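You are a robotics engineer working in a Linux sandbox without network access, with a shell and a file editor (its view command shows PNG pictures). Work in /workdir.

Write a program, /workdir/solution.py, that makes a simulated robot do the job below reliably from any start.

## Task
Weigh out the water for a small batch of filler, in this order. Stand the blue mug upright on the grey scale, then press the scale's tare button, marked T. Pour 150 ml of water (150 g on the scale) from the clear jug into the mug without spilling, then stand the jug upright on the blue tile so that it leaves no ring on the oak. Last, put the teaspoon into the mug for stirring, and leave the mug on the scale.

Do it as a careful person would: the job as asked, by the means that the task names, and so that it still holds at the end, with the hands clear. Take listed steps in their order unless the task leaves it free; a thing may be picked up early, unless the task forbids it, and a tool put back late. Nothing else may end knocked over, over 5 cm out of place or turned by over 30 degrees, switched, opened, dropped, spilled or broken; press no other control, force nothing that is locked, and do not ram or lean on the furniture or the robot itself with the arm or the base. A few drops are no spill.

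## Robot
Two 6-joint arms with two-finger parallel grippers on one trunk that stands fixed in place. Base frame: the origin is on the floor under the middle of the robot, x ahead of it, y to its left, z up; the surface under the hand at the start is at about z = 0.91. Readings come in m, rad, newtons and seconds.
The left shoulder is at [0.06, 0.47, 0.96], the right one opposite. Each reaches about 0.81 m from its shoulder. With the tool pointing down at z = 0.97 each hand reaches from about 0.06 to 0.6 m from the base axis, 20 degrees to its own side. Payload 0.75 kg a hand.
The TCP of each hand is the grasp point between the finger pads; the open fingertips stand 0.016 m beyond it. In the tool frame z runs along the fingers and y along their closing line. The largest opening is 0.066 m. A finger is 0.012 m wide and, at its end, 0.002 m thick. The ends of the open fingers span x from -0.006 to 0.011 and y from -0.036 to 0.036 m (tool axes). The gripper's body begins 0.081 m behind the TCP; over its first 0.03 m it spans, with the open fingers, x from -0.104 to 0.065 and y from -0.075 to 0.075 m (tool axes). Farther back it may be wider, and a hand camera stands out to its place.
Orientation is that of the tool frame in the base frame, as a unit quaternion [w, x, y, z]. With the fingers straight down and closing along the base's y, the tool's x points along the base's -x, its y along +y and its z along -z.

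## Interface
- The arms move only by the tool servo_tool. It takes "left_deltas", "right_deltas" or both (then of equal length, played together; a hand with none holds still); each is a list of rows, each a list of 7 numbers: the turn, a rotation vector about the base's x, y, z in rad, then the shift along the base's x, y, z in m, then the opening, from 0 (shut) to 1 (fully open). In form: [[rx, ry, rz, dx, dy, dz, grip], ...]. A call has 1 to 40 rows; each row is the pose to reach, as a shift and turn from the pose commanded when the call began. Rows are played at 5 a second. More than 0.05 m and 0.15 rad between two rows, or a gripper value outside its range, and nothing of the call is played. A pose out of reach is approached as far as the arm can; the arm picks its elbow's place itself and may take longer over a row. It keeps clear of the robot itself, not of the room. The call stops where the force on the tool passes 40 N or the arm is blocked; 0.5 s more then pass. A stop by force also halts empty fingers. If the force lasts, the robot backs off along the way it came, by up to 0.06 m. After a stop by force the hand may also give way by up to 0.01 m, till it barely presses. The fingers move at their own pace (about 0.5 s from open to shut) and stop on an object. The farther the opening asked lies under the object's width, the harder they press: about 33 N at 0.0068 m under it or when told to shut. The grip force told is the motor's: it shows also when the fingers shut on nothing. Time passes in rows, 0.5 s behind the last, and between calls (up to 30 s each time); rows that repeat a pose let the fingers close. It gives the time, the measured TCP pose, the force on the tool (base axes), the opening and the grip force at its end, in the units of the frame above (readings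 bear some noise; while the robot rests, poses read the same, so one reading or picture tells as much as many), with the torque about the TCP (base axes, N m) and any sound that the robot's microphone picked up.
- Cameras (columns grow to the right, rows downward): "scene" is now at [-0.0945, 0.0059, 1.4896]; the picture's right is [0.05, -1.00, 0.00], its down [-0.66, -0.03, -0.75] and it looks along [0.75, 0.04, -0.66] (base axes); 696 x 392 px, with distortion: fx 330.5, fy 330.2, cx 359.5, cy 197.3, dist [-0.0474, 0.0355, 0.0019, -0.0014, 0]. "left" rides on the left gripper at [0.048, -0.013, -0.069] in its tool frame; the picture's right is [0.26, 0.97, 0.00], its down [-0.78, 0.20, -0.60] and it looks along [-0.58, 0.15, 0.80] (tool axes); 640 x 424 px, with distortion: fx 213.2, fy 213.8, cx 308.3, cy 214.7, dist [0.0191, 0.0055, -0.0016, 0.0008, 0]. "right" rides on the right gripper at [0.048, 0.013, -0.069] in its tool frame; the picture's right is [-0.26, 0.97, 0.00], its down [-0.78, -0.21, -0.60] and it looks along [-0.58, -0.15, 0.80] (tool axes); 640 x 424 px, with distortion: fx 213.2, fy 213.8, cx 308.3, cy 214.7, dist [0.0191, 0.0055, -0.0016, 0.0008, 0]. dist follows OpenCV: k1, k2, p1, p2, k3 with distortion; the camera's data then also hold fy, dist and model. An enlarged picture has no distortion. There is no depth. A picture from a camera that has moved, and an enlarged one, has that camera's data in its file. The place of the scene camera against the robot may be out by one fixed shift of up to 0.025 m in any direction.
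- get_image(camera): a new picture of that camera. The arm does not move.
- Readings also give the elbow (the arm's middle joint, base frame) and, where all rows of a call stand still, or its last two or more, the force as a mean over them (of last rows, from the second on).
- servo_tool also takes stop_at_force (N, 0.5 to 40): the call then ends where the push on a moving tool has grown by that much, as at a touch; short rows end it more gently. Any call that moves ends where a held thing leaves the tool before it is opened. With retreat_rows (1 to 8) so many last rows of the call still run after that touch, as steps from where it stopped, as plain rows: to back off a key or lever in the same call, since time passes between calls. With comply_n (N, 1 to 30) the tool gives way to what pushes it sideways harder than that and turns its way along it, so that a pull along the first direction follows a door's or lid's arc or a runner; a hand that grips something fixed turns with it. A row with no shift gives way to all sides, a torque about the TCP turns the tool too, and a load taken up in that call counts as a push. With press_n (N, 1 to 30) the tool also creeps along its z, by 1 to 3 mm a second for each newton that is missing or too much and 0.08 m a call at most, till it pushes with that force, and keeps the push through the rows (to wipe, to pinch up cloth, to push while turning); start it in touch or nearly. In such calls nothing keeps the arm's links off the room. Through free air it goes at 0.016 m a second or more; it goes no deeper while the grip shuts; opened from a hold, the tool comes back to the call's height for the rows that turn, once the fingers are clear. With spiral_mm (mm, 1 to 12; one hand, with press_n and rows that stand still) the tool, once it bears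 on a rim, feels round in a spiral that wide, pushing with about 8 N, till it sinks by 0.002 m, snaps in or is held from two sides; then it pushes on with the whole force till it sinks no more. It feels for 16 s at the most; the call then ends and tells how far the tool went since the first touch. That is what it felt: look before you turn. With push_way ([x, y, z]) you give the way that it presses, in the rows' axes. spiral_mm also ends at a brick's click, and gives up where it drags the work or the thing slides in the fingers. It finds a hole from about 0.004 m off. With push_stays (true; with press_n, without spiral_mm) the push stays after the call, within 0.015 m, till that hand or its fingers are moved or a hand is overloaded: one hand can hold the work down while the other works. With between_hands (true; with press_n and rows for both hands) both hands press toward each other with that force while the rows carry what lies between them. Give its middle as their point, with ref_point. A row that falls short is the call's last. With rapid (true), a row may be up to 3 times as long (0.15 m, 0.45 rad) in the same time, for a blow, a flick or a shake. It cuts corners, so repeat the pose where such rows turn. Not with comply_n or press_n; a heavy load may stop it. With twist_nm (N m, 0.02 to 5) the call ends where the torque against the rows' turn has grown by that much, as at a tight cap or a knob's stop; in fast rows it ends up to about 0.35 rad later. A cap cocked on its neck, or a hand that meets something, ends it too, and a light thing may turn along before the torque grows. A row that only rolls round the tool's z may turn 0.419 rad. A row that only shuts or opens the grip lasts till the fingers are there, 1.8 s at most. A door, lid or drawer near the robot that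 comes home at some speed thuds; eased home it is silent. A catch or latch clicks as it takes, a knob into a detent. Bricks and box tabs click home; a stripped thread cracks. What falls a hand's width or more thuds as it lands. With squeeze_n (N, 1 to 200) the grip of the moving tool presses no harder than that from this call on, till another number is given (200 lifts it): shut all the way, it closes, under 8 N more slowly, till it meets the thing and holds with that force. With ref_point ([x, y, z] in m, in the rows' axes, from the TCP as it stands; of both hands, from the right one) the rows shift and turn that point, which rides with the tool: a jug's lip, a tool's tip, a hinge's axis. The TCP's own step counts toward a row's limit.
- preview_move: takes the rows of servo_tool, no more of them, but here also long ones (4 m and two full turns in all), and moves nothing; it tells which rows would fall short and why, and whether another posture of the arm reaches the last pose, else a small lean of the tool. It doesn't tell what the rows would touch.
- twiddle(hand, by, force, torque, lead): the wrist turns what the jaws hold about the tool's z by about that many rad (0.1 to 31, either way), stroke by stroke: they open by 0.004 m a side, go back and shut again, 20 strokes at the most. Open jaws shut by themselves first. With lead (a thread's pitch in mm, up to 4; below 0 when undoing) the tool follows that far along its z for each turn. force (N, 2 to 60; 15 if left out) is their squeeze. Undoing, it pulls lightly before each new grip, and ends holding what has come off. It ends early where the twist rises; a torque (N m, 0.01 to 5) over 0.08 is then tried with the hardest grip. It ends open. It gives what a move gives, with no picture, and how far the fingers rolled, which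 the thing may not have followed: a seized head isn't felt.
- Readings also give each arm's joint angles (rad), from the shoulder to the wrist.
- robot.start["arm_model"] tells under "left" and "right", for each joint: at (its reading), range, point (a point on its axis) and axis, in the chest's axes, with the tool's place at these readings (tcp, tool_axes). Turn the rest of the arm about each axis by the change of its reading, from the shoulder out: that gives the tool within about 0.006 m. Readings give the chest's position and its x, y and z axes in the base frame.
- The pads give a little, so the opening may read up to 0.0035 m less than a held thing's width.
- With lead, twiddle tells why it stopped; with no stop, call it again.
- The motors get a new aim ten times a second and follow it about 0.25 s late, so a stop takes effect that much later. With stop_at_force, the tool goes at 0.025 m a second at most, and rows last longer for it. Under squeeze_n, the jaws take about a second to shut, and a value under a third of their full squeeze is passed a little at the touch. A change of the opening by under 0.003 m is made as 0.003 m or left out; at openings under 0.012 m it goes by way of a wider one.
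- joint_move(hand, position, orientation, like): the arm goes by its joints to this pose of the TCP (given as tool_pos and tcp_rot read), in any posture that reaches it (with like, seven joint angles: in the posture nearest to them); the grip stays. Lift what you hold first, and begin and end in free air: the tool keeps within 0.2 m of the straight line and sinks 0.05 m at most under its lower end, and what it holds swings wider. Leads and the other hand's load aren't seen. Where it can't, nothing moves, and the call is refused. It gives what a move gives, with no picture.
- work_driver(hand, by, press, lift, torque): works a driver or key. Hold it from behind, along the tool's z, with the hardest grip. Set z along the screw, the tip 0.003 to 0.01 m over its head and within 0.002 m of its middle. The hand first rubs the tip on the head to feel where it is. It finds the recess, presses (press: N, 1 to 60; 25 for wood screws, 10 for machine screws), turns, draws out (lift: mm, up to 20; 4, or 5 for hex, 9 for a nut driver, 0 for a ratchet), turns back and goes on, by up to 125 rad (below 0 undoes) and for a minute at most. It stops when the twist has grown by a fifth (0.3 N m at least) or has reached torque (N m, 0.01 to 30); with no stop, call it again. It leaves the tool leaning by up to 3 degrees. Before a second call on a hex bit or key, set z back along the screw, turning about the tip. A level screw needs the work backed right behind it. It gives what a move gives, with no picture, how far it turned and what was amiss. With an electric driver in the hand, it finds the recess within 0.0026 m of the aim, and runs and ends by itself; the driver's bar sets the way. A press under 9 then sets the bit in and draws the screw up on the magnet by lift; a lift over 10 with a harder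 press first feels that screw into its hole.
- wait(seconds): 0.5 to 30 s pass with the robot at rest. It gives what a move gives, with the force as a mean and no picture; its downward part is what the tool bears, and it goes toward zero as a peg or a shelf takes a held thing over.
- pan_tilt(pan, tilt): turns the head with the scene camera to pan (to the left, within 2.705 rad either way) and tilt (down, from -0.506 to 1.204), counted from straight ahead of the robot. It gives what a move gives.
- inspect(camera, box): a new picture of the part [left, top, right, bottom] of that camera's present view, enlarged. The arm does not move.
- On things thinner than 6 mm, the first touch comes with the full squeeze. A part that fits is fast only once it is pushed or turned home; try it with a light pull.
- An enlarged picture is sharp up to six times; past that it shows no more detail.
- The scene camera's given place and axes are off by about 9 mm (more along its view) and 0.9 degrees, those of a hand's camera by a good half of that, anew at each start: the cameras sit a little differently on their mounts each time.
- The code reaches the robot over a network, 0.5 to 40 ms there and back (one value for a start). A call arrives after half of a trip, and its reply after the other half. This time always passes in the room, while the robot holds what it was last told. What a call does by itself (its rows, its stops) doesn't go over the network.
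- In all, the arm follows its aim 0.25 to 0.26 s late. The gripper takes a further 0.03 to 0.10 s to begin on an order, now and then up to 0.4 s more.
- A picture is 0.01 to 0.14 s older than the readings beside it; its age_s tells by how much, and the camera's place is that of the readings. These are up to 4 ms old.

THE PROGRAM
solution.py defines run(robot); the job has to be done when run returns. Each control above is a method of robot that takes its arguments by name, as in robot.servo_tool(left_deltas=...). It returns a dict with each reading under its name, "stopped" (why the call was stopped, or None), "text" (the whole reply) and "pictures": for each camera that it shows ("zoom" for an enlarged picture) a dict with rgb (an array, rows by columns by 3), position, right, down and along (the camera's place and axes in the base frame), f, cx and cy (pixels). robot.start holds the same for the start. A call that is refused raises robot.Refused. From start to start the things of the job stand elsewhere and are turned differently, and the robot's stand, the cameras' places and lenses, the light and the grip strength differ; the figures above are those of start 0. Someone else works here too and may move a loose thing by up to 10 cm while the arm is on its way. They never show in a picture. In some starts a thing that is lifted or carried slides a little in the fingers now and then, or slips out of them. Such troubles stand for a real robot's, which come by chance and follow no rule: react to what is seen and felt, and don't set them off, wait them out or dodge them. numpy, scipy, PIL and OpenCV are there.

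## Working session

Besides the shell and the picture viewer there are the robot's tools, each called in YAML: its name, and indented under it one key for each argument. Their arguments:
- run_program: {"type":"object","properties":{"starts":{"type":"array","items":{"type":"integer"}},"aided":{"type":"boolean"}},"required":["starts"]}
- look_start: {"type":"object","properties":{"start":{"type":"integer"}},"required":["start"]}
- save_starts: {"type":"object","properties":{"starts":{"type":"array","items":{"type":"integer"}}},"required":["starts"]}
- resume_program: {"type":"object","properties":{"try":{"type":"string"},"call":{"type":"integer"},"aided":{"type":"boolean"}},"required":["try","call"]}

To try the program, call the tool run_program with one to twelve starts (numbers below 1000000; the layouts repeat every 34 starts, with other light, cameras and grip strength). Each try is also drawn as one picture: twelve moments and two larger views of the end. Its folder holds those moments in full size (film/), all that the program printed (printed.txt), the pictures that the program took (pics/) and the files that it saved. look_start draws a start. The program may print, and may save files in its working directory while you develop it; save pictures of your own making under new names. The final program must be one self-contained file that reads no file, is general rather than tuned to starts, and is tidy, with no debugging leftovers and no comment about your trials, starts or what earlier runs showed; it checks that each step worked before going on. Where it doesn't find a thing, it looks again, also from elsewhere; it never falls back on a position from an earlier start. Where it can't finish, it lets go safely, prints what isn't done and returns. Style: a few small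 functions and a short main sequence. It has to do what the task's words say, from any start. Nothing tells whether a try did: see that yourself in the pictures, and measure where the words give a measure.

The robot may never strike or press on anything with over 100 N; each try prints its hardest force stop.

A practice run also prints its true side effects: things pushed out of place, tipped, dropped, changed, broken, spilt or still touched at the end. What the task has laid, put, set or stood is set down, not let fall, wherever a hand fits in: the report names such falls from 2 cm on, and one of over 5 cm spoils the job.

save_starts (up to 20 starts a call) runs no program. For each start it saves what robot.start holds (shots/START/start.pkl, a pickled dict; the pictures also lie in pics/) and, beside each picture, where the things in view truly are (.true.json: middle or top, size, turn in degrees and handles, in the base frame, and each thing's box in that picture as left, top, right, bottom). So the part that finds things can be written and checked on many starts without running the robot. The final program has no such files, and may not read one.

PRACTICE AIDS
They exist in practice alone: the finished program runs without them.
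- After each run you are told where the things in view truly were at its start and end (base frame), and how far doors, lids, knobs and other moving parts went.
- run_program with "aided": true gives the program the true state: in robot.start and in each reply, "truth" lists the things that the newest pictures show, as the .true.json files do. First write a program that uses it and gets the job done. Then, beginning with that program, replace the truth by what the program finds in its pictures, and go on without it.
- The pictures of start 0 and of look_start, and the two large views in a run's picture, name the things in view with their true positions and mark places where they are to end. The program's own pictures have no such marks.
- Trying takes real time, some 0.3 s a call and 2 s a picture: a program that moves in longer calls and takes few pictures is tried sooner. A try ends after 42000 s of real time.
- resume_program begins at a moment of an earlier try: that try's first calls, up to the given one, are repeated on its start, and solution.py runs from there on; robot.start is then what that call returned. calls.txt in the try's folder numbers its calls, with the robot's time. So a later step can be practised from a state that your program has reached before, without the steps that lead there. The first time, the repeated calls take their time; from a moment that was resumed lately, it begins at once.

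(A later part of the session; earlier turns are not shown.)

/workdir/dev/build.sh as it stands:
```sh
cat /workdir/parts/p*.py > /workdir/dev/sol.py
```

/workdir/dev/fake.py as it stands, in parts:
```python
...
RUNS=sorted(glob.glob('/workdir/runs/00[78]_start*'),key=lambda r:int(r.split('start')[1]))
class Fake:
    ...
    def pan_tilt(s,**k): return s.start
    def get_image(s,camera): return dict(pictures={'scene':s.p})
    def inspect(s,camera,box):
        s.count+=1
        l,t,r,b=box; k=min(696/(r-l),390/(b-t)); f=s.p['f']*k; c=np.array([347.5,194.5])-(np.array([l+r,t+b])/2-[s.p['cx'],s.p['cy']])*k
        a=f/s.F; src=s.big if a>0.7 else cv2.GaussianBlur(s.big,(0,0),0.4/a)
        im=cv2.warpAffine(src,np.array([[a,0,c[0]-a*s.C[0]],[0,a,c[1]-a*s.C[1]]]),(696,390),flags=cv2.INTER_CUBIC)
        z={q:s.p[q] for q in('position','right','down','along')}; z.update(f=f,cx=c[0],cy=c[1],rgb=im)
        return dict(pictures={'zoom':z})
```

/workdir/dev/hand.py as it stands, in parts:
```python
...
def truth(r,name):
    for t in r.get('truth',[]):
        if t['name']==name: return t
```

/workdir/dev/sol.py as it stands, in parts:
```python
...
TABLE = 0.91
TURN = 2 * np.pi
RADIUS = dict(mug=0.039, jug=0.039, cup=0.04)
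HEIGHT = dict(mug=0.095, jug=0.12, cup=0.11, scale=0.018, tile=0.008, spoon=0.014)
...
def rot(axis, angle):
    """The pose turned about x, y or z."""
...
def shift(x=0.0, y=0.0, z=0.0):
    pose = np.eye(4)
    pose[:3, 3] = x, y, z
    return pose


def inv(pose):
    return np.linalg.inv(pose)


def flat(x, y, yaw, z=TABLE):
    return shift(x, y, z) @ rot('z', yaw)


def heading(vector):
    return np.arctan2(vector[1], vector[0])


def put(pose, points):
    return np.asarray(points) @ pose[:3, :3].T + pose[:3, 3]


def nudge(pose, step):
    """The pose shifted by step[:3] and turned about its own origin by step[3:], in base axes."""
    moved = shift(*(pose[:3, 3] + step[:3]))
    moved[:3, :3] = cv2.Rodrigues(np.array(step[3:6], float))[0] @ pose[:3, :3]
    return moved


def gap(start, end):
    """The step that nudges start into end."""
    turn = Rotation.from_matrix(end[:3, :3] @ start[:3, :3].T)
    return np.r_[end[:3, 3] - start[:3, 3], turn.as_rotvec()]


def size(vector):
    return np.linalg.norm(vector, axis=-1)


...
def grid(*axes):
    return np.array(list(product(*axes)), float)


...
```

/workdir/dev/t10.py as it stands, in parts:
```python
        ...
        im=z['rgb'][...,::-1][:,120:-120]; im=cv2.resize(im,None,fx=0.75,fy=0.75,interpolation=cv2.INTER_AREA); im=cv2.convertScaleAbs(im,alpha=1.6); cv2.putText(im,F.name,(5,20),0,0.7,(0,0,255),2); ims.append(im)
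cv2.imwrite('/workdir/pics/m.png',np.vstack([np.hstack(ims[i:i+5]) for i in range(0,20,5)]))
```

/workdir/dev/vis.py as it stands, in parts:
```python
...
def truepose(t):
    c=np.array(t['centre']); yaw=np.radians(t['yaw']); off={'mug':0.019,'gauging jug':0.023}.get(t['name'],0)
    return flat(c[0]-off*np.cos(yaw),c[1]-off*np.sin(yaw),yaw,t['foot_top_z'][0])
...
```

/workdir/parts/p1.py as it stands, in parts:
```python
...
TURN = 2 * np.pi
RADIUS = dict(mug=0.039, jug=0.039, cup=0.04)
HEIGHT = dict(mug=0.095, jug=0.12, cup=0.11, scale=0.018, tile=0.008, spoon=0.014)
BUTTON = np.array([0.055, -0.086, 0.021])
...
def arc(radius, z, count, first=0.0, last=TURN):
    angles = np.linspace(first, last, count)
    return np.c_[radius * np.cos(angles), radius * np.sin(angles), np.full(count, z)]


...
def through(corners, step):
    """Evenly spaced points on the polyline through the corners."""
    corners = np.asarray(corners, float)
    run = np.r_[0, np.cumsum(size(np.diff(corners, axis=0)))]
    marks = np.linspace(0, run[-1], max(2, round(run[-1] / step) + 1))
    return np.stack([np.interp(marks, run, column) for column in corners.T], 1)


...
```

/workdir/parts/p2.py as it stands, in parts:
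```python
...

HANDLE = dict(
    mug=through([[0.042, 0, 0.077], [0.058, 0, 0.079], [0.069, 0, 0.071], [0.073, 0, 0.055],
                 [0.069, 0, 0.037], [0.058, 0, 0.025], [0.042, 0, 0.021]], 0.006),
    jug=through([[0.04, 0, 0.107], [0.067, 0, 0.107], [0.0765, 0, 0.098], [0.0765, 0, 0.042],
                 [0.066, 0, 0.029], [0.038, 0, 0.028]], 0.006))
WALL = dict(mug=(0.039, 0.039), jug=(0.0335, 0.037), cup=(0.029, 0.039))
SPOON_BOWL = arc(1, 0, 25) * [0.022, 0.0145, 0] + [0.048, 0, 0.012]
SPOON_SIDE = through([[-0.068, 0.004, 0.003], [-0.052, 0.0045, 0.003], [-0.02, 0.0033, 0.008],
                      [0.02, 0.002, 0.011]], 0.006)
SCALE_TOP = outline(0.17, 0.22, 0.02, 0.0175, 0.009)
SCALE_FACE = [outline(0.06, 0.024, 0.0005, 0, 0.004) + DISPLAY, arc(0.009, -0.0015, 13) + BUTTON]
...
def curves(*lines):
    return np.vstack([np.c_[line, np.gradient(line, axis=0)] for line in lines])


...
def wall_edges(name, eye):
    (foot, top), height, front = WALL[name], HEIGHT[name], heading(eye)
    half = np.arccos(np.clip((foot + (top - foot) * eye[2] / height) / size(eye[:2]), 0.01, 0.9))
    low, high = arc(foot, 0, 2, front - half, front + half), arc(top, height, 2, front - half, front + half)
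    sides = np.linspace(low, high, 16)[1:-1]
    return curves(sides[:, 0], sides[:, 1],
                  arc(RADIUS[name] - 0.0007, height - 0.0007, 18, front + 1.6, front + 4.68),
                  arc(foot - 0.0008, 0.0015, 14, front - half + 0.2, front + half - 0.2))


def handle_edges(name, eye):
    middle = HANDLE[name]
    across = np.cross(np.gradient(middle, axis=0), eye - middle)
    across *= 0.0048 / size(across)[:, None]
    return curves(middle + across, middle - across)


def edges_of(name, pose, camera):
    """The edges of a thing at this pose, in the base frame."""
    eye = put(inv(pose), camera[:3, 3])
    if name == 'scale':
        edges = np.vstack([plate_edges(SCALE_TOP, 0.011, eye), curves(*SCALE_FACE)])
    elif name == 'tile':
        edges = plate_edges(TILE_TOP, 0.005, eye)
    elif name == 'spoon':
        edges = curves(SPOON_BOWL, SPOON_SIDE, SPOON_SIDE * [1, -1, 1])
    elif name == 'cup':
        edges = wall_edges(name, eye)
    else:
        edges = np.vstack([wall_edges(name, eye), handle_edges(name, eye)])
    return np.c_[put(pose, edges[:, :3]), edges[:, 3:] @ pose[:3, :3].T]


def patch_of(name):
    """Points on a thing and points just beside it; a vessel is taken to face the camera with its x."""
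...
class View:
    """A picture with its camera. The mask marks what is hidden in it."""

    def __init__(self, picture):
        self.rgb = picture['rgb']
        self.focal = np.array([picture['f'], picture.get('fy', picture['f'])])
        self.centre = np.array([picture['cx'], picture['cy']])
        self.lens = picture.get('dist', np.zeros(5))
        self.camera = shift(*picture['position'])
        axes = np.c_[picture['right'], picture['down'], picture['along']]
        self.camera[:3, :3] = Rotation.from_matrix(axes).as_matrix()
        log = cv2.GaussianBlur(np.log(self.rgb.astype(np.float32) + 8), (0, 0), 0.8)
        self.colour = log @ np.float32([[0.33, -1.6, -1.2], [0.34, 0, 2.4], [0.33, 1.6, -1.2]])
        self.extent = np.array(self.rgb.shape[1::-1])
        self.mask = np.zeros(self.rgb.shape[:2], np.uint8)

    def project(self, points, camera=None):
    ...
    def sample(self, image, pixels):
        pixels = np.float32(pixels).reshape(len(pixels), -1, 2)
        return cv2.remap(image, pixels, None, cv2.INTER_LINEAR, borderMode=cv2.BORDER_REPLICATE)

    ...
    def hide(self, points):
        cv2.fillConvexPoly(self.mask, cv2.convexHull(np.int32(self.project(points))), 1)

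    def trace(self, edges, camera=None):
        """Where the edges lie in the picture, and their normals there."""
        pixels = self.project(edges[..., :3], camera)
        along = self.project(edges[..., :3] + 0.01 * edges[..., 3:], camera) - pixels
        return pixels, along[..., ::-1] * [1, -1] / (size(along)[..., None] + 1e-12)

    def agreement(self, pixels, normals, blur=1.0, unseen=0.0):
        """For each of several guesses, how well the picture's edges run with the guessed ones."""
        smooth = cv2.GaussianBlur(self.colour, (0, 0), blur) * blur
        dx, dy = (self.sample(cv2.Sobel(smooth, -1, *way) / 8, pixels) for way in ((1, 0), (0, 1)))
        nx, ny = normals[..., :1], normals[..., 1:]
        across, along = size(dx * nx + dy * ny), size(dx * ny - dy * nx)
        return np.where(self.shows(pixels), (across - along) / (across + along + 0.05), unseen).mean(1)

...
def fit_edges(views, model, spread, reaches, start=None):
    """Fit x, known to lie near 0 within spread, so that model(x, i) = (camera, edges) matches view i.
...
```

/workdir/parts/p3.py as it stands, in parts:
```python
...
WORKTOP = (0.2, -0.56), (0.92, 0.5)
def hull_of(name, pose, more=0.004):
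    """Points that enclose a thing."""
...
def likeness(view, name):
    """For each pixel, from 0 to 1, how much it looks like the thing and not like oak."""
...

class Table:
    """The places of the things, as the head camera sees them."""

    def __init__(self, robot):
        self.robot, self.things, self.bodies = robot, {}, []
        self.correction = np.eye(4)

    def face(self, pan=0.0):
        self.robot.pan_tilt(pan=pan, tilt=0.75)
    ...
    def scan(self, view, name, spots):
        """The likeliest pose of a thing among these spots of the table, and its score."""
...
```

```bash
cd /workdir; python3 - <<'E'
s=open('parts/p2.py').read()
s=s.replace('''    across *= 0.0048 / size(across)[:, None]
    return curves(middle + across, middle - across)
''','''    across *= 0.0048 / size(across)[:, None]
    edges = curves(middle + across, middle - across)
    if name == 'mug':
        edges[hidden_by('mug', np.eye(4), edges[:, :3], eye), 2] = 10
    return edges


def hidden_by(name, pose, points, eye, more=0.0):
    """Which points a vessel hides from the eye."""
    points, eye = put(inv(pose), points), put(inv(pose), eye)
    rays = (eye - points) / size((eye - points)[:, :2])[:, None]
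    nearest = -(points * rays)[:, :2].sum(1)
    chord = nearest ** 2 - size(points[:, :2]) ** 2 + (RADIUS[name] + more) ** 2
    entry = nearest - np.sqrt(np.abs(chord))
    return (chord > 0) & (nearest > 0) & (points[:, 2] + entry * rays[:, 2] < HEIGHT[name] + more)
''')
s=s.replace('''def edges_of(name, pose, camera):
    """The edges of a thing at this pose, in the base frame."""''','''def edges_of(name, pose, camera, handle=True):
    """The edges of a thing at this pose, in the base frame."""''').replace('''    elif name == 'cup':
        edges = wall_edges(name, eye)
    else:
        edges = np.vstack([wall_edges(name, eye), handle_edges(name, eye)])
''','''    elif handle and name in HANDLE:
        edges = np.vstack([wall_edges(name, eye), handle_edges(name, eye)])
    else:
        edges = wall_edges(name, eye)
''')
open('parts/p2.py','w').write(s)
s=open('parts/p3.py').read()
i=s.index('class Table:')
s=s[:i]+'''def scan(view, name, spots):
    """The few likeliest poses of a thing among these spots of the table, with their scores."""
    image = (2 * likeness(view, name) - 1) * (view.mask == 0)
    inside, beside = patch_of(name)
    spots = spots[view.sample(image, view.project(spots + inside.mean(0) * [0, 0, 1]))[:, 0] > -0.2]
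    if not len(spots):
        return []
    if name in RADIUS:
        yaws = heading((view.camera[:3, 3] - spots).T)[None]
    else:
        yaws = np.arange(0, TURN if name == 'spoon' else np.pi, 0.09)[:, None].repeat(len(spots), 1)
    weights = np.r_[np.full(len(inside), 0.5 / len(inside)), np.full(len(beside), -0.5 / len(beside))]
    turned = (np.vstack([inside, beside]) @ Rotation.from_rotvec(row[:, None] * [0, 0, -1]).as_matrix() for row in yaws)
    scores = np.array([view.sample(image, view.project(spots[:, None] + points)) @ weights for points in turned])
    found, floor = [], max(0.3, scores.max() - 0.2)
    while scores.max() > floor and len(found) < 3:
        row, k = np.unravel_index(scores.argmax(), scores.shape)
        found.append((scores.max(), flat(*spots[k, :2], yaws[row, k]) @ shift(-0.048 * (name == 'spoon'))))
        scores[:, size(spots - spots[k]) < 0.06] = 0
    return found


def best_of(view, name, poses, blur, unseen=0.0):
    """The pose whose edges agree best with the picture."""
    edges = np.array([edges_of(name, pose, view.camera) for pose in poses])
    return poses[view.agreement(*view.trace(edges), blur, unseen).argmax()]


def refine(view, name, pose, spread, reaches, handle=True):
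    """Fit a thing's pose, free within spread, to the picture. Gives it with the share of matching edges."""
    def model(x, _):
        return view.camera, edges_of(name, nudge(pose, x), view.camera, handle)

    step, share, *_ = fit_edges([view], model, np.array(spread) + 1e-6, reaches)
    return nudge(pose, step), share


def locate(view, name, pose, lift=0.0):
    """From a rough pose of a thing on the table to the exact one, with the share of matching edges."""
    spread = [0.02, 0.02, lift, 0, 0, 0.2]
    if name == 'spoon':
        pose = best_of(view, name, [pose @ flat(*step, 0) for step in grid(*[np.arange(-3, 4) * 0.003] * 2,
                                                                           np.arange(-3, 4) * 0.04)], 2)
    pose, share = refine(view, name, pose, spread, [6, 4, 3, 2] if name == 'spoon' else [24, 16, 10, 6, 4, 3], False)
    if name in ('scale', *HANDLE):
        turns = np.arange(0, TURN, np.pi if name == 'scale' else 0.05)
        pose = best_of(view, name, [pose @ rot('z', turn) for turn in turns], 1.5, 0.15)
        pose, share = refine(view, name, pose, spread, [4, 3, 2])
    return pose, share


class Table:
    """The places of the things, as the head camera sees them."""

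    def __init__(self, robot):
        self.robot, self.things, self.views = robot, {}, {}
        self.correction = np.eye(4)

    def face(self, pan=0.0):
        self.robot.pan_tilt(pan=pan, tilt=0.75)
        self.wide = wide = View(self.robot.get_image(camera='scene')['pictures']['scene'])
        wide.camera = self.correction @ wide.camera
        spots = grid(np.arange(0.3, 0.6, 0.01), np.arange(-0.4, 0.4, 0.01), [TABLE])
        self.oak = np.median(wide.sample(wide.colour, wide.project(spots))[..., 1])

    def zoom(self, points, name=None):
        """An enlarged picture of these points, in which all that may cover the named thing is masked."""
        pixels, extent = self.wide.project(points), self.wide.extent
        half = extent / 2 * np.clip((np.ptp(pixels, axis=0) / extent).max(), 1 / 6, 1)
        middle = np.clip((pixels.min(0) + pixels.max(0)) / 2, half, extent - half)
        box = [int(k) for k in (*(middle - half), *(middle + half))]
        view = View(self.robot.inspect(camera='scene', box=box)['pictures']['zoom'])
        view.camera, view.oak = self.correction @ view.camera, self.oak
        for other, pose in self.things.items():
            if name and other != name and other in RADIUS and size(pose[:2, 3]) < size(points.mean(0)[:2]) + 0.1:
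                view.hide(hull_of(other, pose))
        return view

    def search(self, name, overview):
        """Look for a thing all over the table; True if it was found."""
        overview.mask[:] = 0
        for other, pose in self.things.items():
            if other != name:
                overview.hide(hull_of(other, pose))
        spots = grid(*[np.arange(*span, 0.005 if name == 'spoon' else 0.008) for span in zip(*WORKTOP)], [TABLE])
        tried = []
        for score, rough in scan(overview, name, spots):
            view = self.zoom(hull_of(name, rough, 0.05 if name in HANDLE else 0.02), name)
            pose, share = locate(view, name, rough, 0 if self.views else 0.03)
            tried.append((score + share, share, pose, view))
        self.tried = tried
        if not tried or max(tried, key=lambda entry: entry[0])[1] < 0.35:
            return False
        *_, self.things[name], self.views[name] = max(tried, key=lambda entry: entry[0])
        return True

    def level(self):
        """Correct the head camera's height and tilt so that the things have their known sizes."""
        names = [name for name in self.views if name not in ('cup', 'spoon')]
        views, pivot = [self.views[name] for name in names], shift(0.55, 0, TABLE)
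        lift = np.mean([self.things[name][2, 3] for name in names]) - TABLE

        def change(x):
            return nudge(pivot, np.r_[0, 0, x[0] - lift, x[1:3], 0]) @ inv(pivot)

        def placed(x, i):
            return shift(*x[3 + 3 * i:5 + 3 * i], -lift) @ self.things[names[i]] @ rot('z', x[5 + 3 * i])

        def model(x, i):
            camera = change(x) @ views[i].camera
            return camera, edges_of(names[i], placed(x, i), camera)

        x = fit_edges(views, model, [0.02, 0.015, 0.015] + [0.03, 0.03, 0.1] * len(names), [4, 3, 2, 2])[0]
        self.things.update({name: placed(x, i) for i, name in enumerate(names)})
        self.correction = change(x) @ self.correction
        for view in views + [self.wide]:
            view.camera = change(x) @ view.camera
        return change(x)
'''
open('parts/p3.py','w').write(s)
E
cat > dev/t11.py <<'E'
import sys; sys.path.insert(0,'/workdir/dev')
from fake import *
from sol import *
from vis import truepose, rectify
import time, pickle
N={'mug':'mug','scale':'batch scale','jug':'gauging jug','tile':'navy wall tile','spoon':'teaspoon'}
def align(things,truth):
    A=np.array([things[n][:2,3] for n in('mug','scale','jug','tile')]); B=np.array([truth[n][:2,3] for n in('mug','scale','jug','tile')])
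    a,b=A-A.mean(0),B-B.mean(0); th=np.arctan2((a[:,0]*b[:,1]-a[:,1]*b[:,0]).sum(),(a*b).sum())
    return shift(*B.mean(0))@rot('z',th)@shift(*-A.mean(0))
def one(run):
    F=Fake(run); t=Table(F); t.face(); t0=time.time(); s=''; sh={}
    v=t.zoom(grid(*zip(*WORKTOP),[TABLE,TABLE+0.1]))
    for name in('scale','mug','jug','tile','cup','spoon'):
        ok=t.search(name,v); sh[name]=' '.join('%.2f'%e[1] for e in t.tried)
        if not ok: print(F.name,'NOT FOUND',name,sh[name]); return
        if name in('scale','tile'): v.camera=t.level()@v.camera
    tr={n:truepose(F.truth[N[n]]) for n in N}; A=align(t.things,tr)
    for n in t.things:
        s+=' %s[%s]'%(n[:2],sh[n])
        if n in N:
            g=gap(tr[n],A@t.things[n]); y=np.degrees(g[5]); y=(y+90)%180-90 if n=='tile' else y; s+='(%.0f %.0f %.0f)'%(1000*g[0],1000*g[1],y)
    print(F.name,s,'%.1f'%(time.time()-t0),flush=True)
    return dict(name=F.name,things=t.things,views=t.views,truth={n:inv(A)@tr[n] for n in tr},corr=t.correction,A=A)
if __name__=='__main__':
    from multiprocessing import Pool
    out=Pool(2).map(one,RUNS,1); pickle.dump([o for o in out if o],open('/workdir/dev/maps.pkl','wb'))
E
sh dev/build.sh; OMP_NUM_THREADS=1 python3 dev/t11.py
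```

```text
1 NOT FOUND cup 0.30
2 NOT FOUND cup 0.32 0.15
5 NOT FOUND cup 0.30 0.13
9 NOT FOUND jug 0.31
10 NOT FOUND cup 0.28 0.13
12 NOT FOUND cup 0.27 0.18
14 NOT FOUND cup 0.27 0.13
16 NOT FOUND cup 0.28 0.17
19 NOT FOUND cup 0.27 0.08
37 NOT FOUND cup 0.25 0.20
0 NOT FOUND cup 0.22 0.10
4 NOT FOUND cup 0.17
6 NOT FOUND cup 0.30 0.13
8 NOT FOUND cup 0.32 0.18 0.15
11 NOT FOUND cup 0.25 0.07
13 NOT FOUND cup 0.23 0.17
15 NOT FOUND cup 0.28
17 NOT FOUND cup 0.13
18 NOT FOUND cup 0.25 0.17
41 NOT FOUND cup 0.08 0.23
```

```bash
cd /workdir; sed -i "s/if not ok: print(F.name,'NOT FOUND',name,sh\[name\]); return/if not ok: print(F.name,'NOT FOUND',name,sh[name]); *_,t.things[name],t.views[name]=max(t.tried,key=lambda e:e[0])/" dev/t11.py; OMP_NUM_THREADS=1 python3 dev/t11.py | grep -v NOT | sort -n; cat > dev/t12.py <<'E'
import sys; sys.path.insert(0,'/workdir/dev')
from sol import *
import pickle
D=pickle.load(open('/workdir/dev/maps.pkl','rb')); names=sys.argv[1].split(','); sel=sys.argv[2].split(',')
ims=[]
for n in names:
  for d in D:
    if d['name'] not in sel: continue
    v=d['views'][n]; P=d['things'][n]; u=v.project(edges_of(n,P,v.camera)[:,:3]); c=v.project(put(P,[0,0,HEIGHT[n]/2]))
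    k=1.4*1700/v.focal[0]*size(P[:3,3]-v.camera[:3,3])/0.85*(0.6 if n=='scale' else 1); M=np.array([[k,0,200-k*c[0]],[0,k,200-k*c[1]]]); im=cv2.warpAffine(v.rgb[...,::-1],M,(400,400),flags=cv2.INTER_CUBIC); im=cv2.convertScaleAbs(im,alpha=1.3)
    for p in u@M[:,:2].T+M[:,2]: cv2.circle(im,tuple(np.int32(p*8)),8,(0,255,0),-1,cv2.LINE_AA,3)
    cv2.putText(im,d['name'],(5,20),0,0.7,(0,0,255),2); ims.append(im)
ims+=[ims[0]*0]*(-len(ims)%4)
cv2.imwrite('/workdir/pics/m.png',np.vstack([np.hstack(ims[i:i+4]) for i in range(0,len(ims),4)]))
E
python3 dev/t12.py jug,mug,cup 4,8,9,13
```

```text
0  sc[0.63](-0 -1 0) mu[0.60](0 -3 10) ju[0.56 0.22 0.16](1 3 0) ti[0.93](-1 1 -0) cu[0.22 0.10] sp[0.51](-10 2 -1) 2.0
1  sc[0.54](0 0 -0) mu[0.60](2 -5 -1) ju[0.48 0.15](-6 3 1) ti[0.49](4 2 -0) cu[0.30] sp[0.53 0.28 0.09](-4 1 -0) 1.8
2  sc[0.64](0 -1 -0) mu[0.81](-0 -2 -1) ju[0.40](-1 2 2) ti[0.61](1 0 -1) cu[0.32 0.15] sp[0.47 0.18 0.16](-5 -1 -1) 1.8
4  sc[0.52](-0 -1 -1) mu[0.56](0 -2 -0) ju[0.53](-3 1 2) ti[0.19 0.44 0.14](3 2 -4) cu[0.17] sp[0.49 0.47 0.09](-5 1 -0) 2.0
5  sc[0.65](1 0 0) mu[0.67](-1 -2 -2) ju[0.40 0.14](-5 -1 1) ti[0.71](4 2 1) cu[0.30 0.13] sp[0.53 0.28 0.19](-2 -1 0) 1.9
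6  sc[0.66](0 0 -0) mu[0.64](-0 0 -3) ju[0.45 0.19](-2 -0 0) ti[0.51](2 -0 -1) cu[0.30 0.13] sp[0.61](-0 -1 0) 1.8
8  sc[0.68](0 -0 -1) mu[0.68](2 1 0) ju[0.38 0.20](-3 2 -0) ti[0.41](1 -2 -2) cu[0.32 0.18 0.15] sp[0.68 0.32 0.39](-1 2 -0) 2.0
9  sc[0.51](-2 -0 0) mu[0.71](0 -2 -40) ju[0.31](2 -0 7) ti[0.70](-0 2 1) cu[0.22 0.13] sp[0.56](-3 -6 2) 1.7
10  sc[0.49](-0 -1 0) mu[0.55](1 -3 -2) ju[0.49 0.15](-2 3 -3) ti[0.65](2 2 -1) cu[0.28 0.13] sp[0.75 0.26 0.28](1 1 -0) 2.0
11  sc[0.59](1 -0 -1) mu[0.55](0 -2 1) ju[0.49](-5 2 -1) ti[0.44](4 1 0) cu[0.25 0.07] sp[0.53 0.44 0.49](-2 -2 1) 1.9
12  sc[0.46](-0 -0 -0) mu[0.56](0 -2 -2) ju[0.52 0.38](-3 2 3) ti[0.61](3 0 0) cu[0.27 0.18] sp[0.53 0.32 0.30](-3 1 -1) 2.0
13  sc[0.51](-1 0 -1) mu[0.62](1 -1 -1) ju[0.48](-1 0 -2) ti[0.73](1 0 -0) cu[0.23 0.17] sp[0.46 0.42](-4 2 -1) 1.8
14  sc[0.54](0 1 -0) mu[0.63](-2 -2 0) ju[0.39](1 -1 3) ti[0.79](0 2 -0) cu[0.27 0.13] sp[0.44 0.33 0.12](-4 2 -1) 1.7
15  sc[0.64](-0 0 -0) mu[0.53](1 1 3) ju[0.47](-4 -0 -1) ti[0.56](4 -1 2) cu[0.28] sp[0.60 0.19 0.18](-4 1 -0) 1.8
16  sc[0.82](1 1 -0) mu[0.59](0 -1 175) ju[0.20 0.44 0.13](-3 2 -0) ti[0.63](2 -2 -1) cu[0.28 0.17] sp[0.60 0.19](-3 2 -1) 1.9
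17  sc[0.41](10 1 178) mu[0.69](-1 -3 -2) ju[0.58](-4 6 -2) ti[0.54](-5 -5 -2) cu[0.13] sp[0.50 0.49 0.23](370 17 -95) 1.9
18  sc[0.58](-0 -1 -1) mu[0.43](0 -1 -3) ju[0.50](-2 1 1) ti[0.72](2 1 -0) cu[0.25 0.17] sp[0.51 0.19 0.30](-3 -0 -0) 2.1
19  sc[0.51](2 -1 -0) mu[0.51](-1 -0 -0) ju[0.35 0.15](-5 2 -21) ti[0.54](4 -1 -1) cu[0.27 0.08] sp[0.21](25 24 48) 1.7
37  sc[0.68](1 -0 -0) mu[0.60](-0 -2 -1) ju[0.42](-5 1 2) ti[0.47](4 1 -0) cu[0.25 0.20] sp[0.44 0.37](-1 2 1) 1.8
41  sc[0.76](0 0 -0) mu[0.84](1 -3 0) ju[0.44 0.15 0.13](-3 2 -1) ti[0.50](3 1 -1) cu[0.08 0.23] sp[0.54](1 1 -0) 1.9
```

View /workdir/pics/m.png

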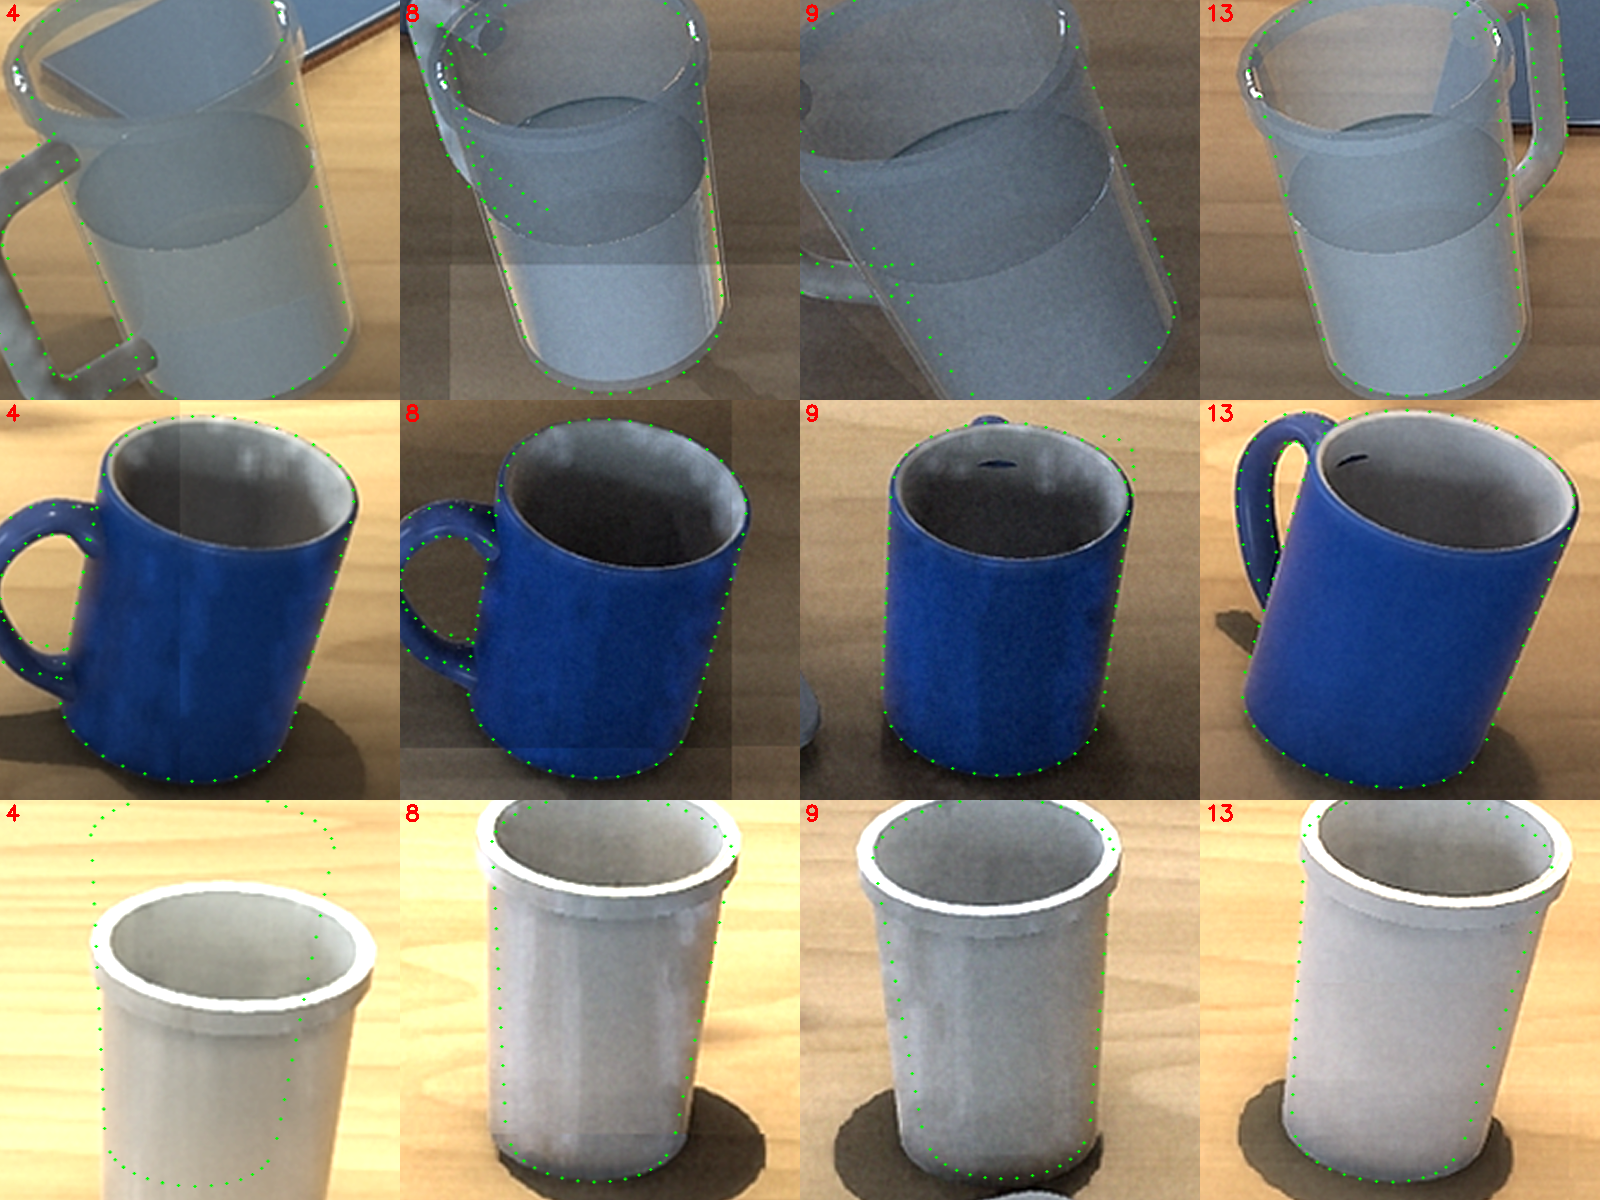

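```bash
cd /workdir; cat > dev/t13.py <<'E'
import sys; sys.path.insert(0,'/workdir/dev')
from sol import *
from fake import *
from vis import truepose
import pickle
D=pickle.load(open('/workdir/dev/maps.pkl','rb')); out={}
N={'mug':'mug','scale':'batch scale','jug':'gauging jug','tile':'navy wall tile','spoon':'teaspoon'}
res=0.0003; acc={}
def add(key,v,F,ax,r0,r1,off=0):
    A,B=np.meshgrid(np.arange(*r0,res),np.arange(r1[1],r1[0],-res)); P=np.zeros(A.shape+(3,))+off; P[...,ax[0]]=A; P[...,ax[1]]=B
    g=np.sqrt((cv2.Sobel(v.colour,-1,1,0)**2+cv2.Sobel(v.colour,-1,0,1)**2).sum(2))/8
    acc.setdefault(key,[r0,r1,[]])[2].append(v.sample(g/(g+0.06),v.project(put(F,P))))
for d,run in zip(D,RUNS):
    if d['name']=='17': continue
    F=Fake(run); t=Table(F); t.correction=d['A']@d['corr']; t.face(); tr={n:truepose(F.truth[N[n]]) for n in N}
    V={n:t.zoom(hull_of(n,tr[n],0.04)) for n in N}; names=['scale','mug','tile']; cam=V['mug'].camera
    def model(x,i):
        c=nudge(shift(.55,0,.91),x)@shift(-.55,0,-.91)@cam; return c,edges_of(names[i],tr[names[i]]@rot('z',x[6+i]),c)
    x,sh,*_=fit_edges([V[n] for n in names],model,[.01]*3+[.01]*3+[0.005]*3,[12,8,6,4,3,2,2]); c=model(x,0)[0]
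    for v in V.values(): v.camera=c
    out[d['name']]=c@inv(cam)@t.correction
    J=tr['jug']; e=c[:3,3]-J[:3,3]; Fc=flat(*J[:2,3],heading(e))
    add('jug side',V['jug'],Fc,(1,2),(-.055,.055),(-.01,.15)); add('jug foot',V['jug'],Fc,(0,1),(-.055,.055),(-.055,.055)); add('jug top',V['jug'],Fc@shift(z=.12),(0,1),(-.055,.055),(-.055,.055))
    for n in('jug','mug'):
        if abs(np.sin(heading(put(inv(tr[n]),c[:3,3]))))>0.8: add(n+' h',V[n],tr[n],(0,2),(.02,.1),(0,.13))
    add('spoon',V['spoon'],tr['spoon']@shift(z=.012),(1,0),(-.025,.025),(-.08,.08)); add('spoon3',V['spoon'],tr['spoon']@shift(z=.003),(1,0),(-.025,.025),(-.08,.08))
    if abs(np.sin(heading(put(inv(tr['spoon']),c[:3,3]))))>0.85: add('spoon s',V['spoon'],tr['spoon'],(2,0),(-.015,.035),(-.08,.08))
pickle.dump(out,open('/workdir/dev/corr.pkl','wb'))
ims=[]
for k,(r0,r1,L) in acc.items():
    im=cv2.cvtColor(np.uint8(np.clip(np.mean(L,0)*420,0,255)),cv2.COLOR_GRAY2BGR)
    for a in np.arange(-0.1,0.16,0.01):
        for b in np.arange(-0.1,0.16,0.01): cv2.circle(im,(round((a-r0[0])/res),round((r1[1]-b)/res)),2 if min(abs(a),abs(b))<1e-6 else 1,(0,0,255),-1)
    cv2.putText(im,k+' %d'%len(L),(5,20),0,0.6,(0,255,255),1); ims.append(cv2.copyMakeBorder(im,0,540-len(im),0,4,0))
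W=max(sum(i.shape[1] for i in g) for g in(ims[:3],ims[3:]))
cv2.imwrite('/workdir/pics/m.png',np.vstack([cv2.copyMakeBorder(np.hstack(g),0,0,0,W-sum(i.shape[1] for i in g),0) for g in(ims[:3],ims[3:])]))
E
OMP_NUM_THREADS=1 python3 dev/t13.py
```

```text
(no output)
```

View /workdir/pics/m.png

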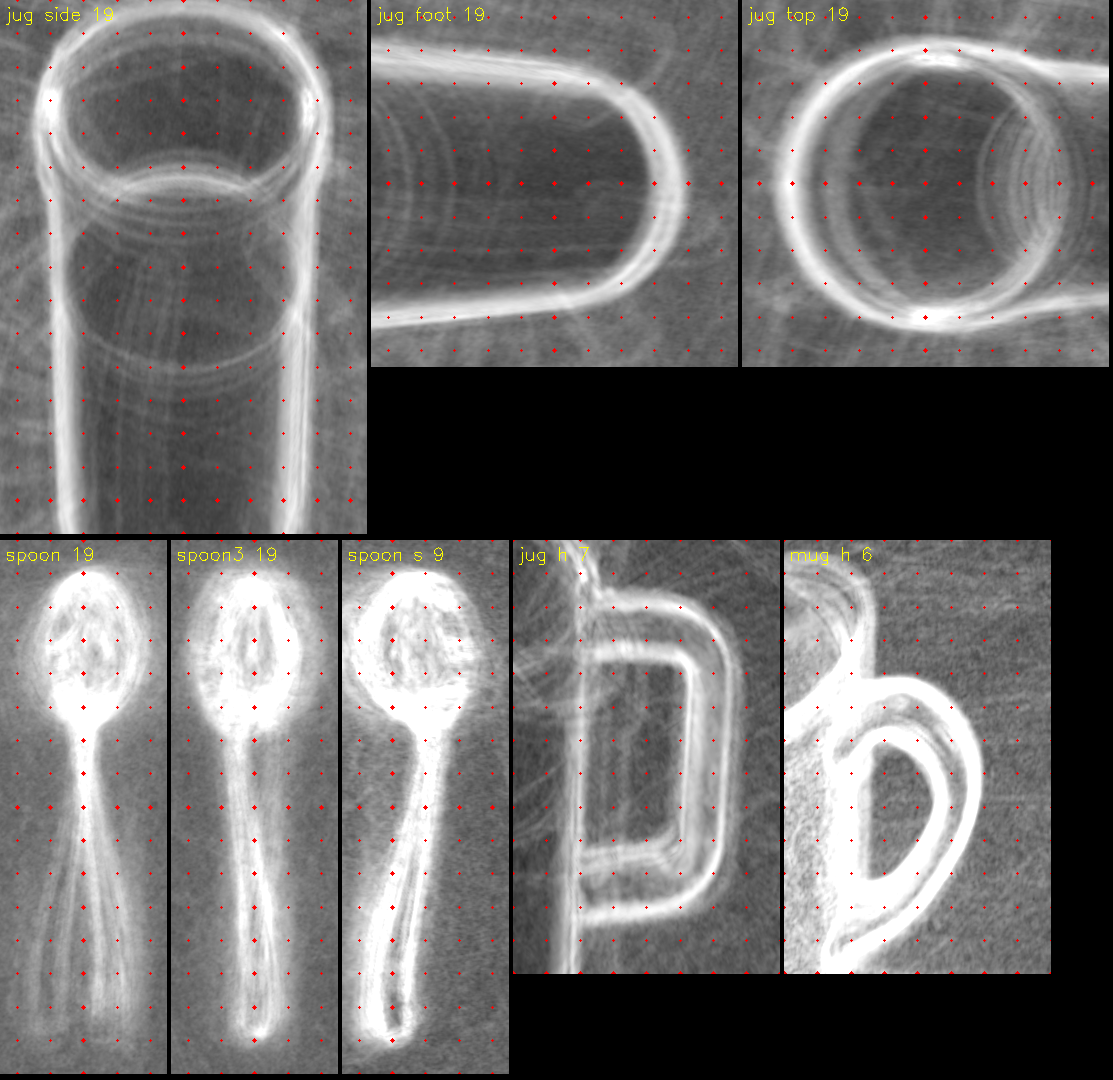

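```bash
cd /workdir; python3 - <<'E'
import re
def sub(f,a,b):
    s=open(f).read(); assert a in s,(f,a); open(f,'w').write(s.replace(a,b))
sub('parts/p1.py',"RADIUS = dict(mug=0.039, jug=0.039, cup=0.04)","RADIUS = dict(mug=0.039, jug=0.0425, cup=0.046)")
sub('parts/p1.py',"cup=0.11,","cup=0.12,")
s=open('parts/p2.py').read(); i=s.index('HANDLE = dict('); j=s.index('SCALE_TOP')
s=s[:i]+'''HANDLE = dict(
    mug=through([[0.042, 0, 0.076], [0.054, 0, 0.08], [0.066, 0, 0.074], [0.0725, 0, 0.058],
                 [0.069, 0, 0.04], [0.059, 0, 0.026], [0.043, 0, 0.016]], 0.006),
    jug=through([[0.043, 0, 0.104], [0.069, 0, 0.103], [0.079, 0, 0.092], [0.0775, 0, 0.04],
                 [0.068, 0, 0.028], [0.04, 0, 0.025]], 0.006))
WALL = dict(mug=(0.039, 0.039), jug=(0.0343, 0.0388), cup=(0.032, 0.043))
SPOON_BOWL = arc(1, 0, 25) * [0.0225, 0.0145, 0] + [0.048, 0, 0.009]
SPOON_SIDE = through([[-0.068, 0.004, 0.001], [-0.05, 0.0045, 0.001], [-0.03, 0.004, 0.003],
                      [0.0, 0.0026, 0.009], [0.02, 0.002, 0.012]], 0.006)
'''+s[j:]
open('parts/p2.py','w').write(s)
sub('parts/p2.py','''    def __init__(self, picture):
        self.rgb = picture['rgb']
        self.focal = np.array([picture['f'], picture.get('fy', picture['f'])])
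        self.centre = np.array([picture['cx'], picture['cy']])
''','''    def __init__(self, picture, finest=1e4):
        scale = min(1.0, finest / picture['f'])
        self.rgb = cv2.resize(picture['rgb'], None, fx=scale, fy=scale, interpolation=cv2.INTER_AREA)
        self.focal = np.array([picture['f'], picture.get('fy', picture['f'])]) * scale
        self.centre = (np.array([picture['cx'], picture['cy']]) + 0.5) * scale - 0.5
''')
sub('parts/p2.py',"arc(foot - 0.0008, 0.0015, 14,","arc(foot - 0.0008 * (name == 'mug'), 0.0015, 14,")
sub('parts/p3.py',"View(self.robot.inspect(camera='scene', box=box)['pictures']['zoom'])","View(self.robot.inspect(camera='scene', box=box)['pictures']['zoom'], finest)")
sub('parts/p3.py',"def zoom(self, points, name=None):","def zoom(self, points, name=None, finest=950):")
sub('parts/p3.py',"[6, 4, 3, 2] if name == 'spoon' else [24, 16, 10, 6, 4, 3]","[4, 3, 2] if name == 'spoon' else [16, 12, 8, 6, 4, 3, 2]")
E
sh dev/build.sh; cat > dev/t14.py <<'E'
import sys; sys.path.insert(0,'/workdir/dev')
import sol
from sol import *
from fake import *
import pickle
D=pickle.load(open('/workdir/dev/maps.pkl','rb')); C=pickle.load(open('/workdir/dev/corr.pkl','rb'))
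for d,run in list(zip(D,RUNS))[:12]:
    F=Fake(run); t=Table(F); t.correction=C[d['name']]; t.face(); P=d['A']@d['things']['cup']; P[2,3]=.91
    v=t.zoom(hull_of('cup',P,0.04))
    def model(x,i):
        sol.WALL['cup']=(.032+x[2],.043+x[3]); sol.RADIUS['cup']=.046+x[4]; sol.HEIGHT['cup']=.12+x[5]
        return v.camera,edges_of('cup',shift(*x[:2])@P,v.camera)
    x,sh,*_=fit_edges([v],model,[.02,.02,.005,.005,.005,.01],[16,12,8,6,4,3,2,2]); print(d['name'],(P[:2,3]+x[:2]).round(3),(1000*(x[2:]+[.032,.043,.046,.12])).round(1),sh)
E
python3 dev/t14.py
```

```text
0 [ 0.73  -0.142] [ 34.6  40.   43.5 112.6] 0.9333333333333333
1 [ 0.827 -0.196] [ 34.2  38.8  42.8 117.4] 0.8833333333333333
2 [ 0.73  -0.011] [ 34.7  40.   43.6 112.8] 0.95
4 [ 0.842 -0.102] [ 35.5  41.6  52.9 140.3] 0.52
5 [ 0.778 -0.09 ] [ 34.6  39.7  43.5 112.4] 0.9166666666666666
6 [ 0.654 -0.   ] [ 34.8  39.5  36.7 116.4] 0.8333333333333334
8 [ 0.821 -0.095] [ 34.1  39.5  43.3 116.7] 0.8166666666666667
9 [0.726 0.045] [ 34.2  39.7  44.1 108.8] 0.8
10 [ 0.72  -0.057] [ 34.   39.4  43.  116.8] 0.8166666666666667
11 [ 0.78  -0.092] [ 34.7  39.9  43.2 112.7] 0.9333333333333333
12 [0.779 0.01 ] [ 34.7  39.7  44.1 109. ] 0.8833333333333333
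13 [ 0.728 -0.211] [ 34.4  39.8  43.2 112.3] 0.9333333333333333
```

```bash
cd /workdir; sed -i 's/cup=0.046)/cup=0.0435)/; s/cup=0.12,/cup=0.113,/' parts/p1.py; sed -i 's/cup=(0.032, 0.043)/cup=(0.0345, 0.04)/' parts/p2.py; sh dev/build.sh; OMP_NUM_THREADS=1 python3 dev/t11.py | sort -n
```

```text
0  sc[0.84](1 -1 0) mu[0.63](-0 -3 11) ju[0.56 0.18 0.41](-1 2 0) ti[0.98](1 1 -0) cu[0.92] sp[0.84](1 -2 -0) 2.1
1  sc[0.67](-1 -0 -0) mu[0.71](3 -5 -1) ju[0.55](1 4 1) ti[0.73](-2 1 0) cu[0.85 0.20 0.13] sp[0.72 0.34 0.19](0 -1 1) 1.9
2  sc[0.88](-0 -0 0) mu[0.76](-0 -2 1) ju[0.63 0.20](-0 2 -1) ti[0.88](1 1 -0) cu[0.95 0.27 0.00] sp[0.63 0.37](-2 -1 1) 2.0
4  sc[0.56](-0 -1 -1) mu[0.64](0 -2 1) ju[0.60 0.23](-2 2 2) ti[0.69 0.25 0.22](2 2 -0) cu[0.27] sp[0.58 0.57 0.40](-2 1 -0) 2.0
4 NOT FOUND cup 0.27
5  sc[0.72](-0 0 0) mu[0.70](-1 -2 -2) ju[0.49](0 -1 -2) ti[0.76](1 3 0) cu[0.92 0.32] sp[0.49 0.28 0.25](1 -3 5) 2.0
6  sc[0.75](-1 -0 0) mu[0.64](0 -2 -3) ju[0.49 0.23](-0 2 1) ti[0.58](1 1 -1) cu[0.33 0.87] sp[0.72](-0 -2 -0) 1.8
8  sc[0.81](-0 -1 -0) mu[0.73](1 -1 -0) ju[0.50 0.14 0.17](0 2 1) ti[0.91](-1 -0 -0) cu[0.92 0.38 0.17] sp[0.82 0.25 0.28](-2 -1 -1) 2.2
9  sc[0.71](-1 -0 -0) mu[0.66](0 -2 147) ju[0.54](-0 0 2) ti[1.00](2 2 1) cu[0.87 0.33] sp[0.77](-1 -4 1) 1.7
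10  sc[0.63](-1 -2 1) mu[0.65](1 -4 -2) ju[0.56 0.39](1 4 -1) ti[0.68](-2 1 -0) cu[0.87] sp[0.82 0.30 0.40](2 -2 0) 1.9
11  sc[0.82](0 -1 -0) mu[0.66](0 -2 -2) ju[0.51 0.27](-1 2 0) ti[0.96](1 1 0) cu[0.93 0.25] sp[0.74 0.11 0.39](0 -3 1) 2.0
12  sc[0.64](-1 -1 -0) mu[0.66](0 -2 -2) ju[0.50 0.59](-2 2 2) ti[0.74](2 1 -1) cu[0.92 0.57] sp[0.77 0.35 0.23](-1 -2 0) 2.0
13  sc[0.64](-1 1 -1) mu[0.68](1 0 -1) ju[0.52 0.48 0.21](-2 -1 -0) ti[0.78](3 -1 -1) cu[0.93 0.30] sp[0.79 0.47](-2 3 -0) 2.1
14  sc[0.61](1 0 -0) mu[0.47](-1 -2 -0) ju[0.47](-2 -0 1) ti[0.82](2 2 -1) cu[0.93 0.28 0.25] sp[0.70 0.35](0 -0 1) 1.8
15  sc[0.76](-1 1 -0) mu[0.59](0 1 1) ju[0.56](-4 -1 2) ti[0.84](4 -1 1) cu[0.93 0.22] sp[0.61](-1 2 0) 2.1
16  sc[0.81](-81 74 10) mu[0.65](-32 73 -177) ju[0.39 0.32 0.20](234 -230 -33) ti[0.77 0.28](-121 84 9) cu[0.53] sp[0.75 0.14 0.36](-43 45 9) 2.1
17  sc[0.77](-1 -0 0) mu[0.79](1 -2 -0) ju[0.62](-2 1 -0) ti[0.89](2 2 1) cu[0.25] sp[0.29 0.70 0.56](-2 -1 1) 1.9
17 NOT FOUND cup 0.25
18  sc[0.76](-0 -1 -1) mu[0.57](0 -2 50) ju[0.53](-1 1 0) ti[0.88](1 1 -0) cu[0.92 0.91] sp[0.81 0.41 0.32](-1 -0 -0) 2.2
19  sc[0.62](-1 -0 0) mu[0.63](0 -1 3) ju[0.43 0.20](0 0 -1) ti[0.63](0 0 -0) cu[0.93 0.25] sp[0.67 0.14](0 -4 0) 1.9
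37  sc[0.79](-1 0 0) mu[0.62](-0 -2 0) ju[0.50](-1 -0 -2) ti[0.49](2 2 0) cu[0.93 0.93] sp[0.51 0.39](-2 0 0) 2.1
41  sc[0.77](-1 -0 0) mu[0.74](1 -3 171) ju[0.56 0.10 0.25](1 3 1) ti[0.79](-0 0 -1) cu[0.93 0.93] sp[0.53](-3 -0 -5) 2.0
```

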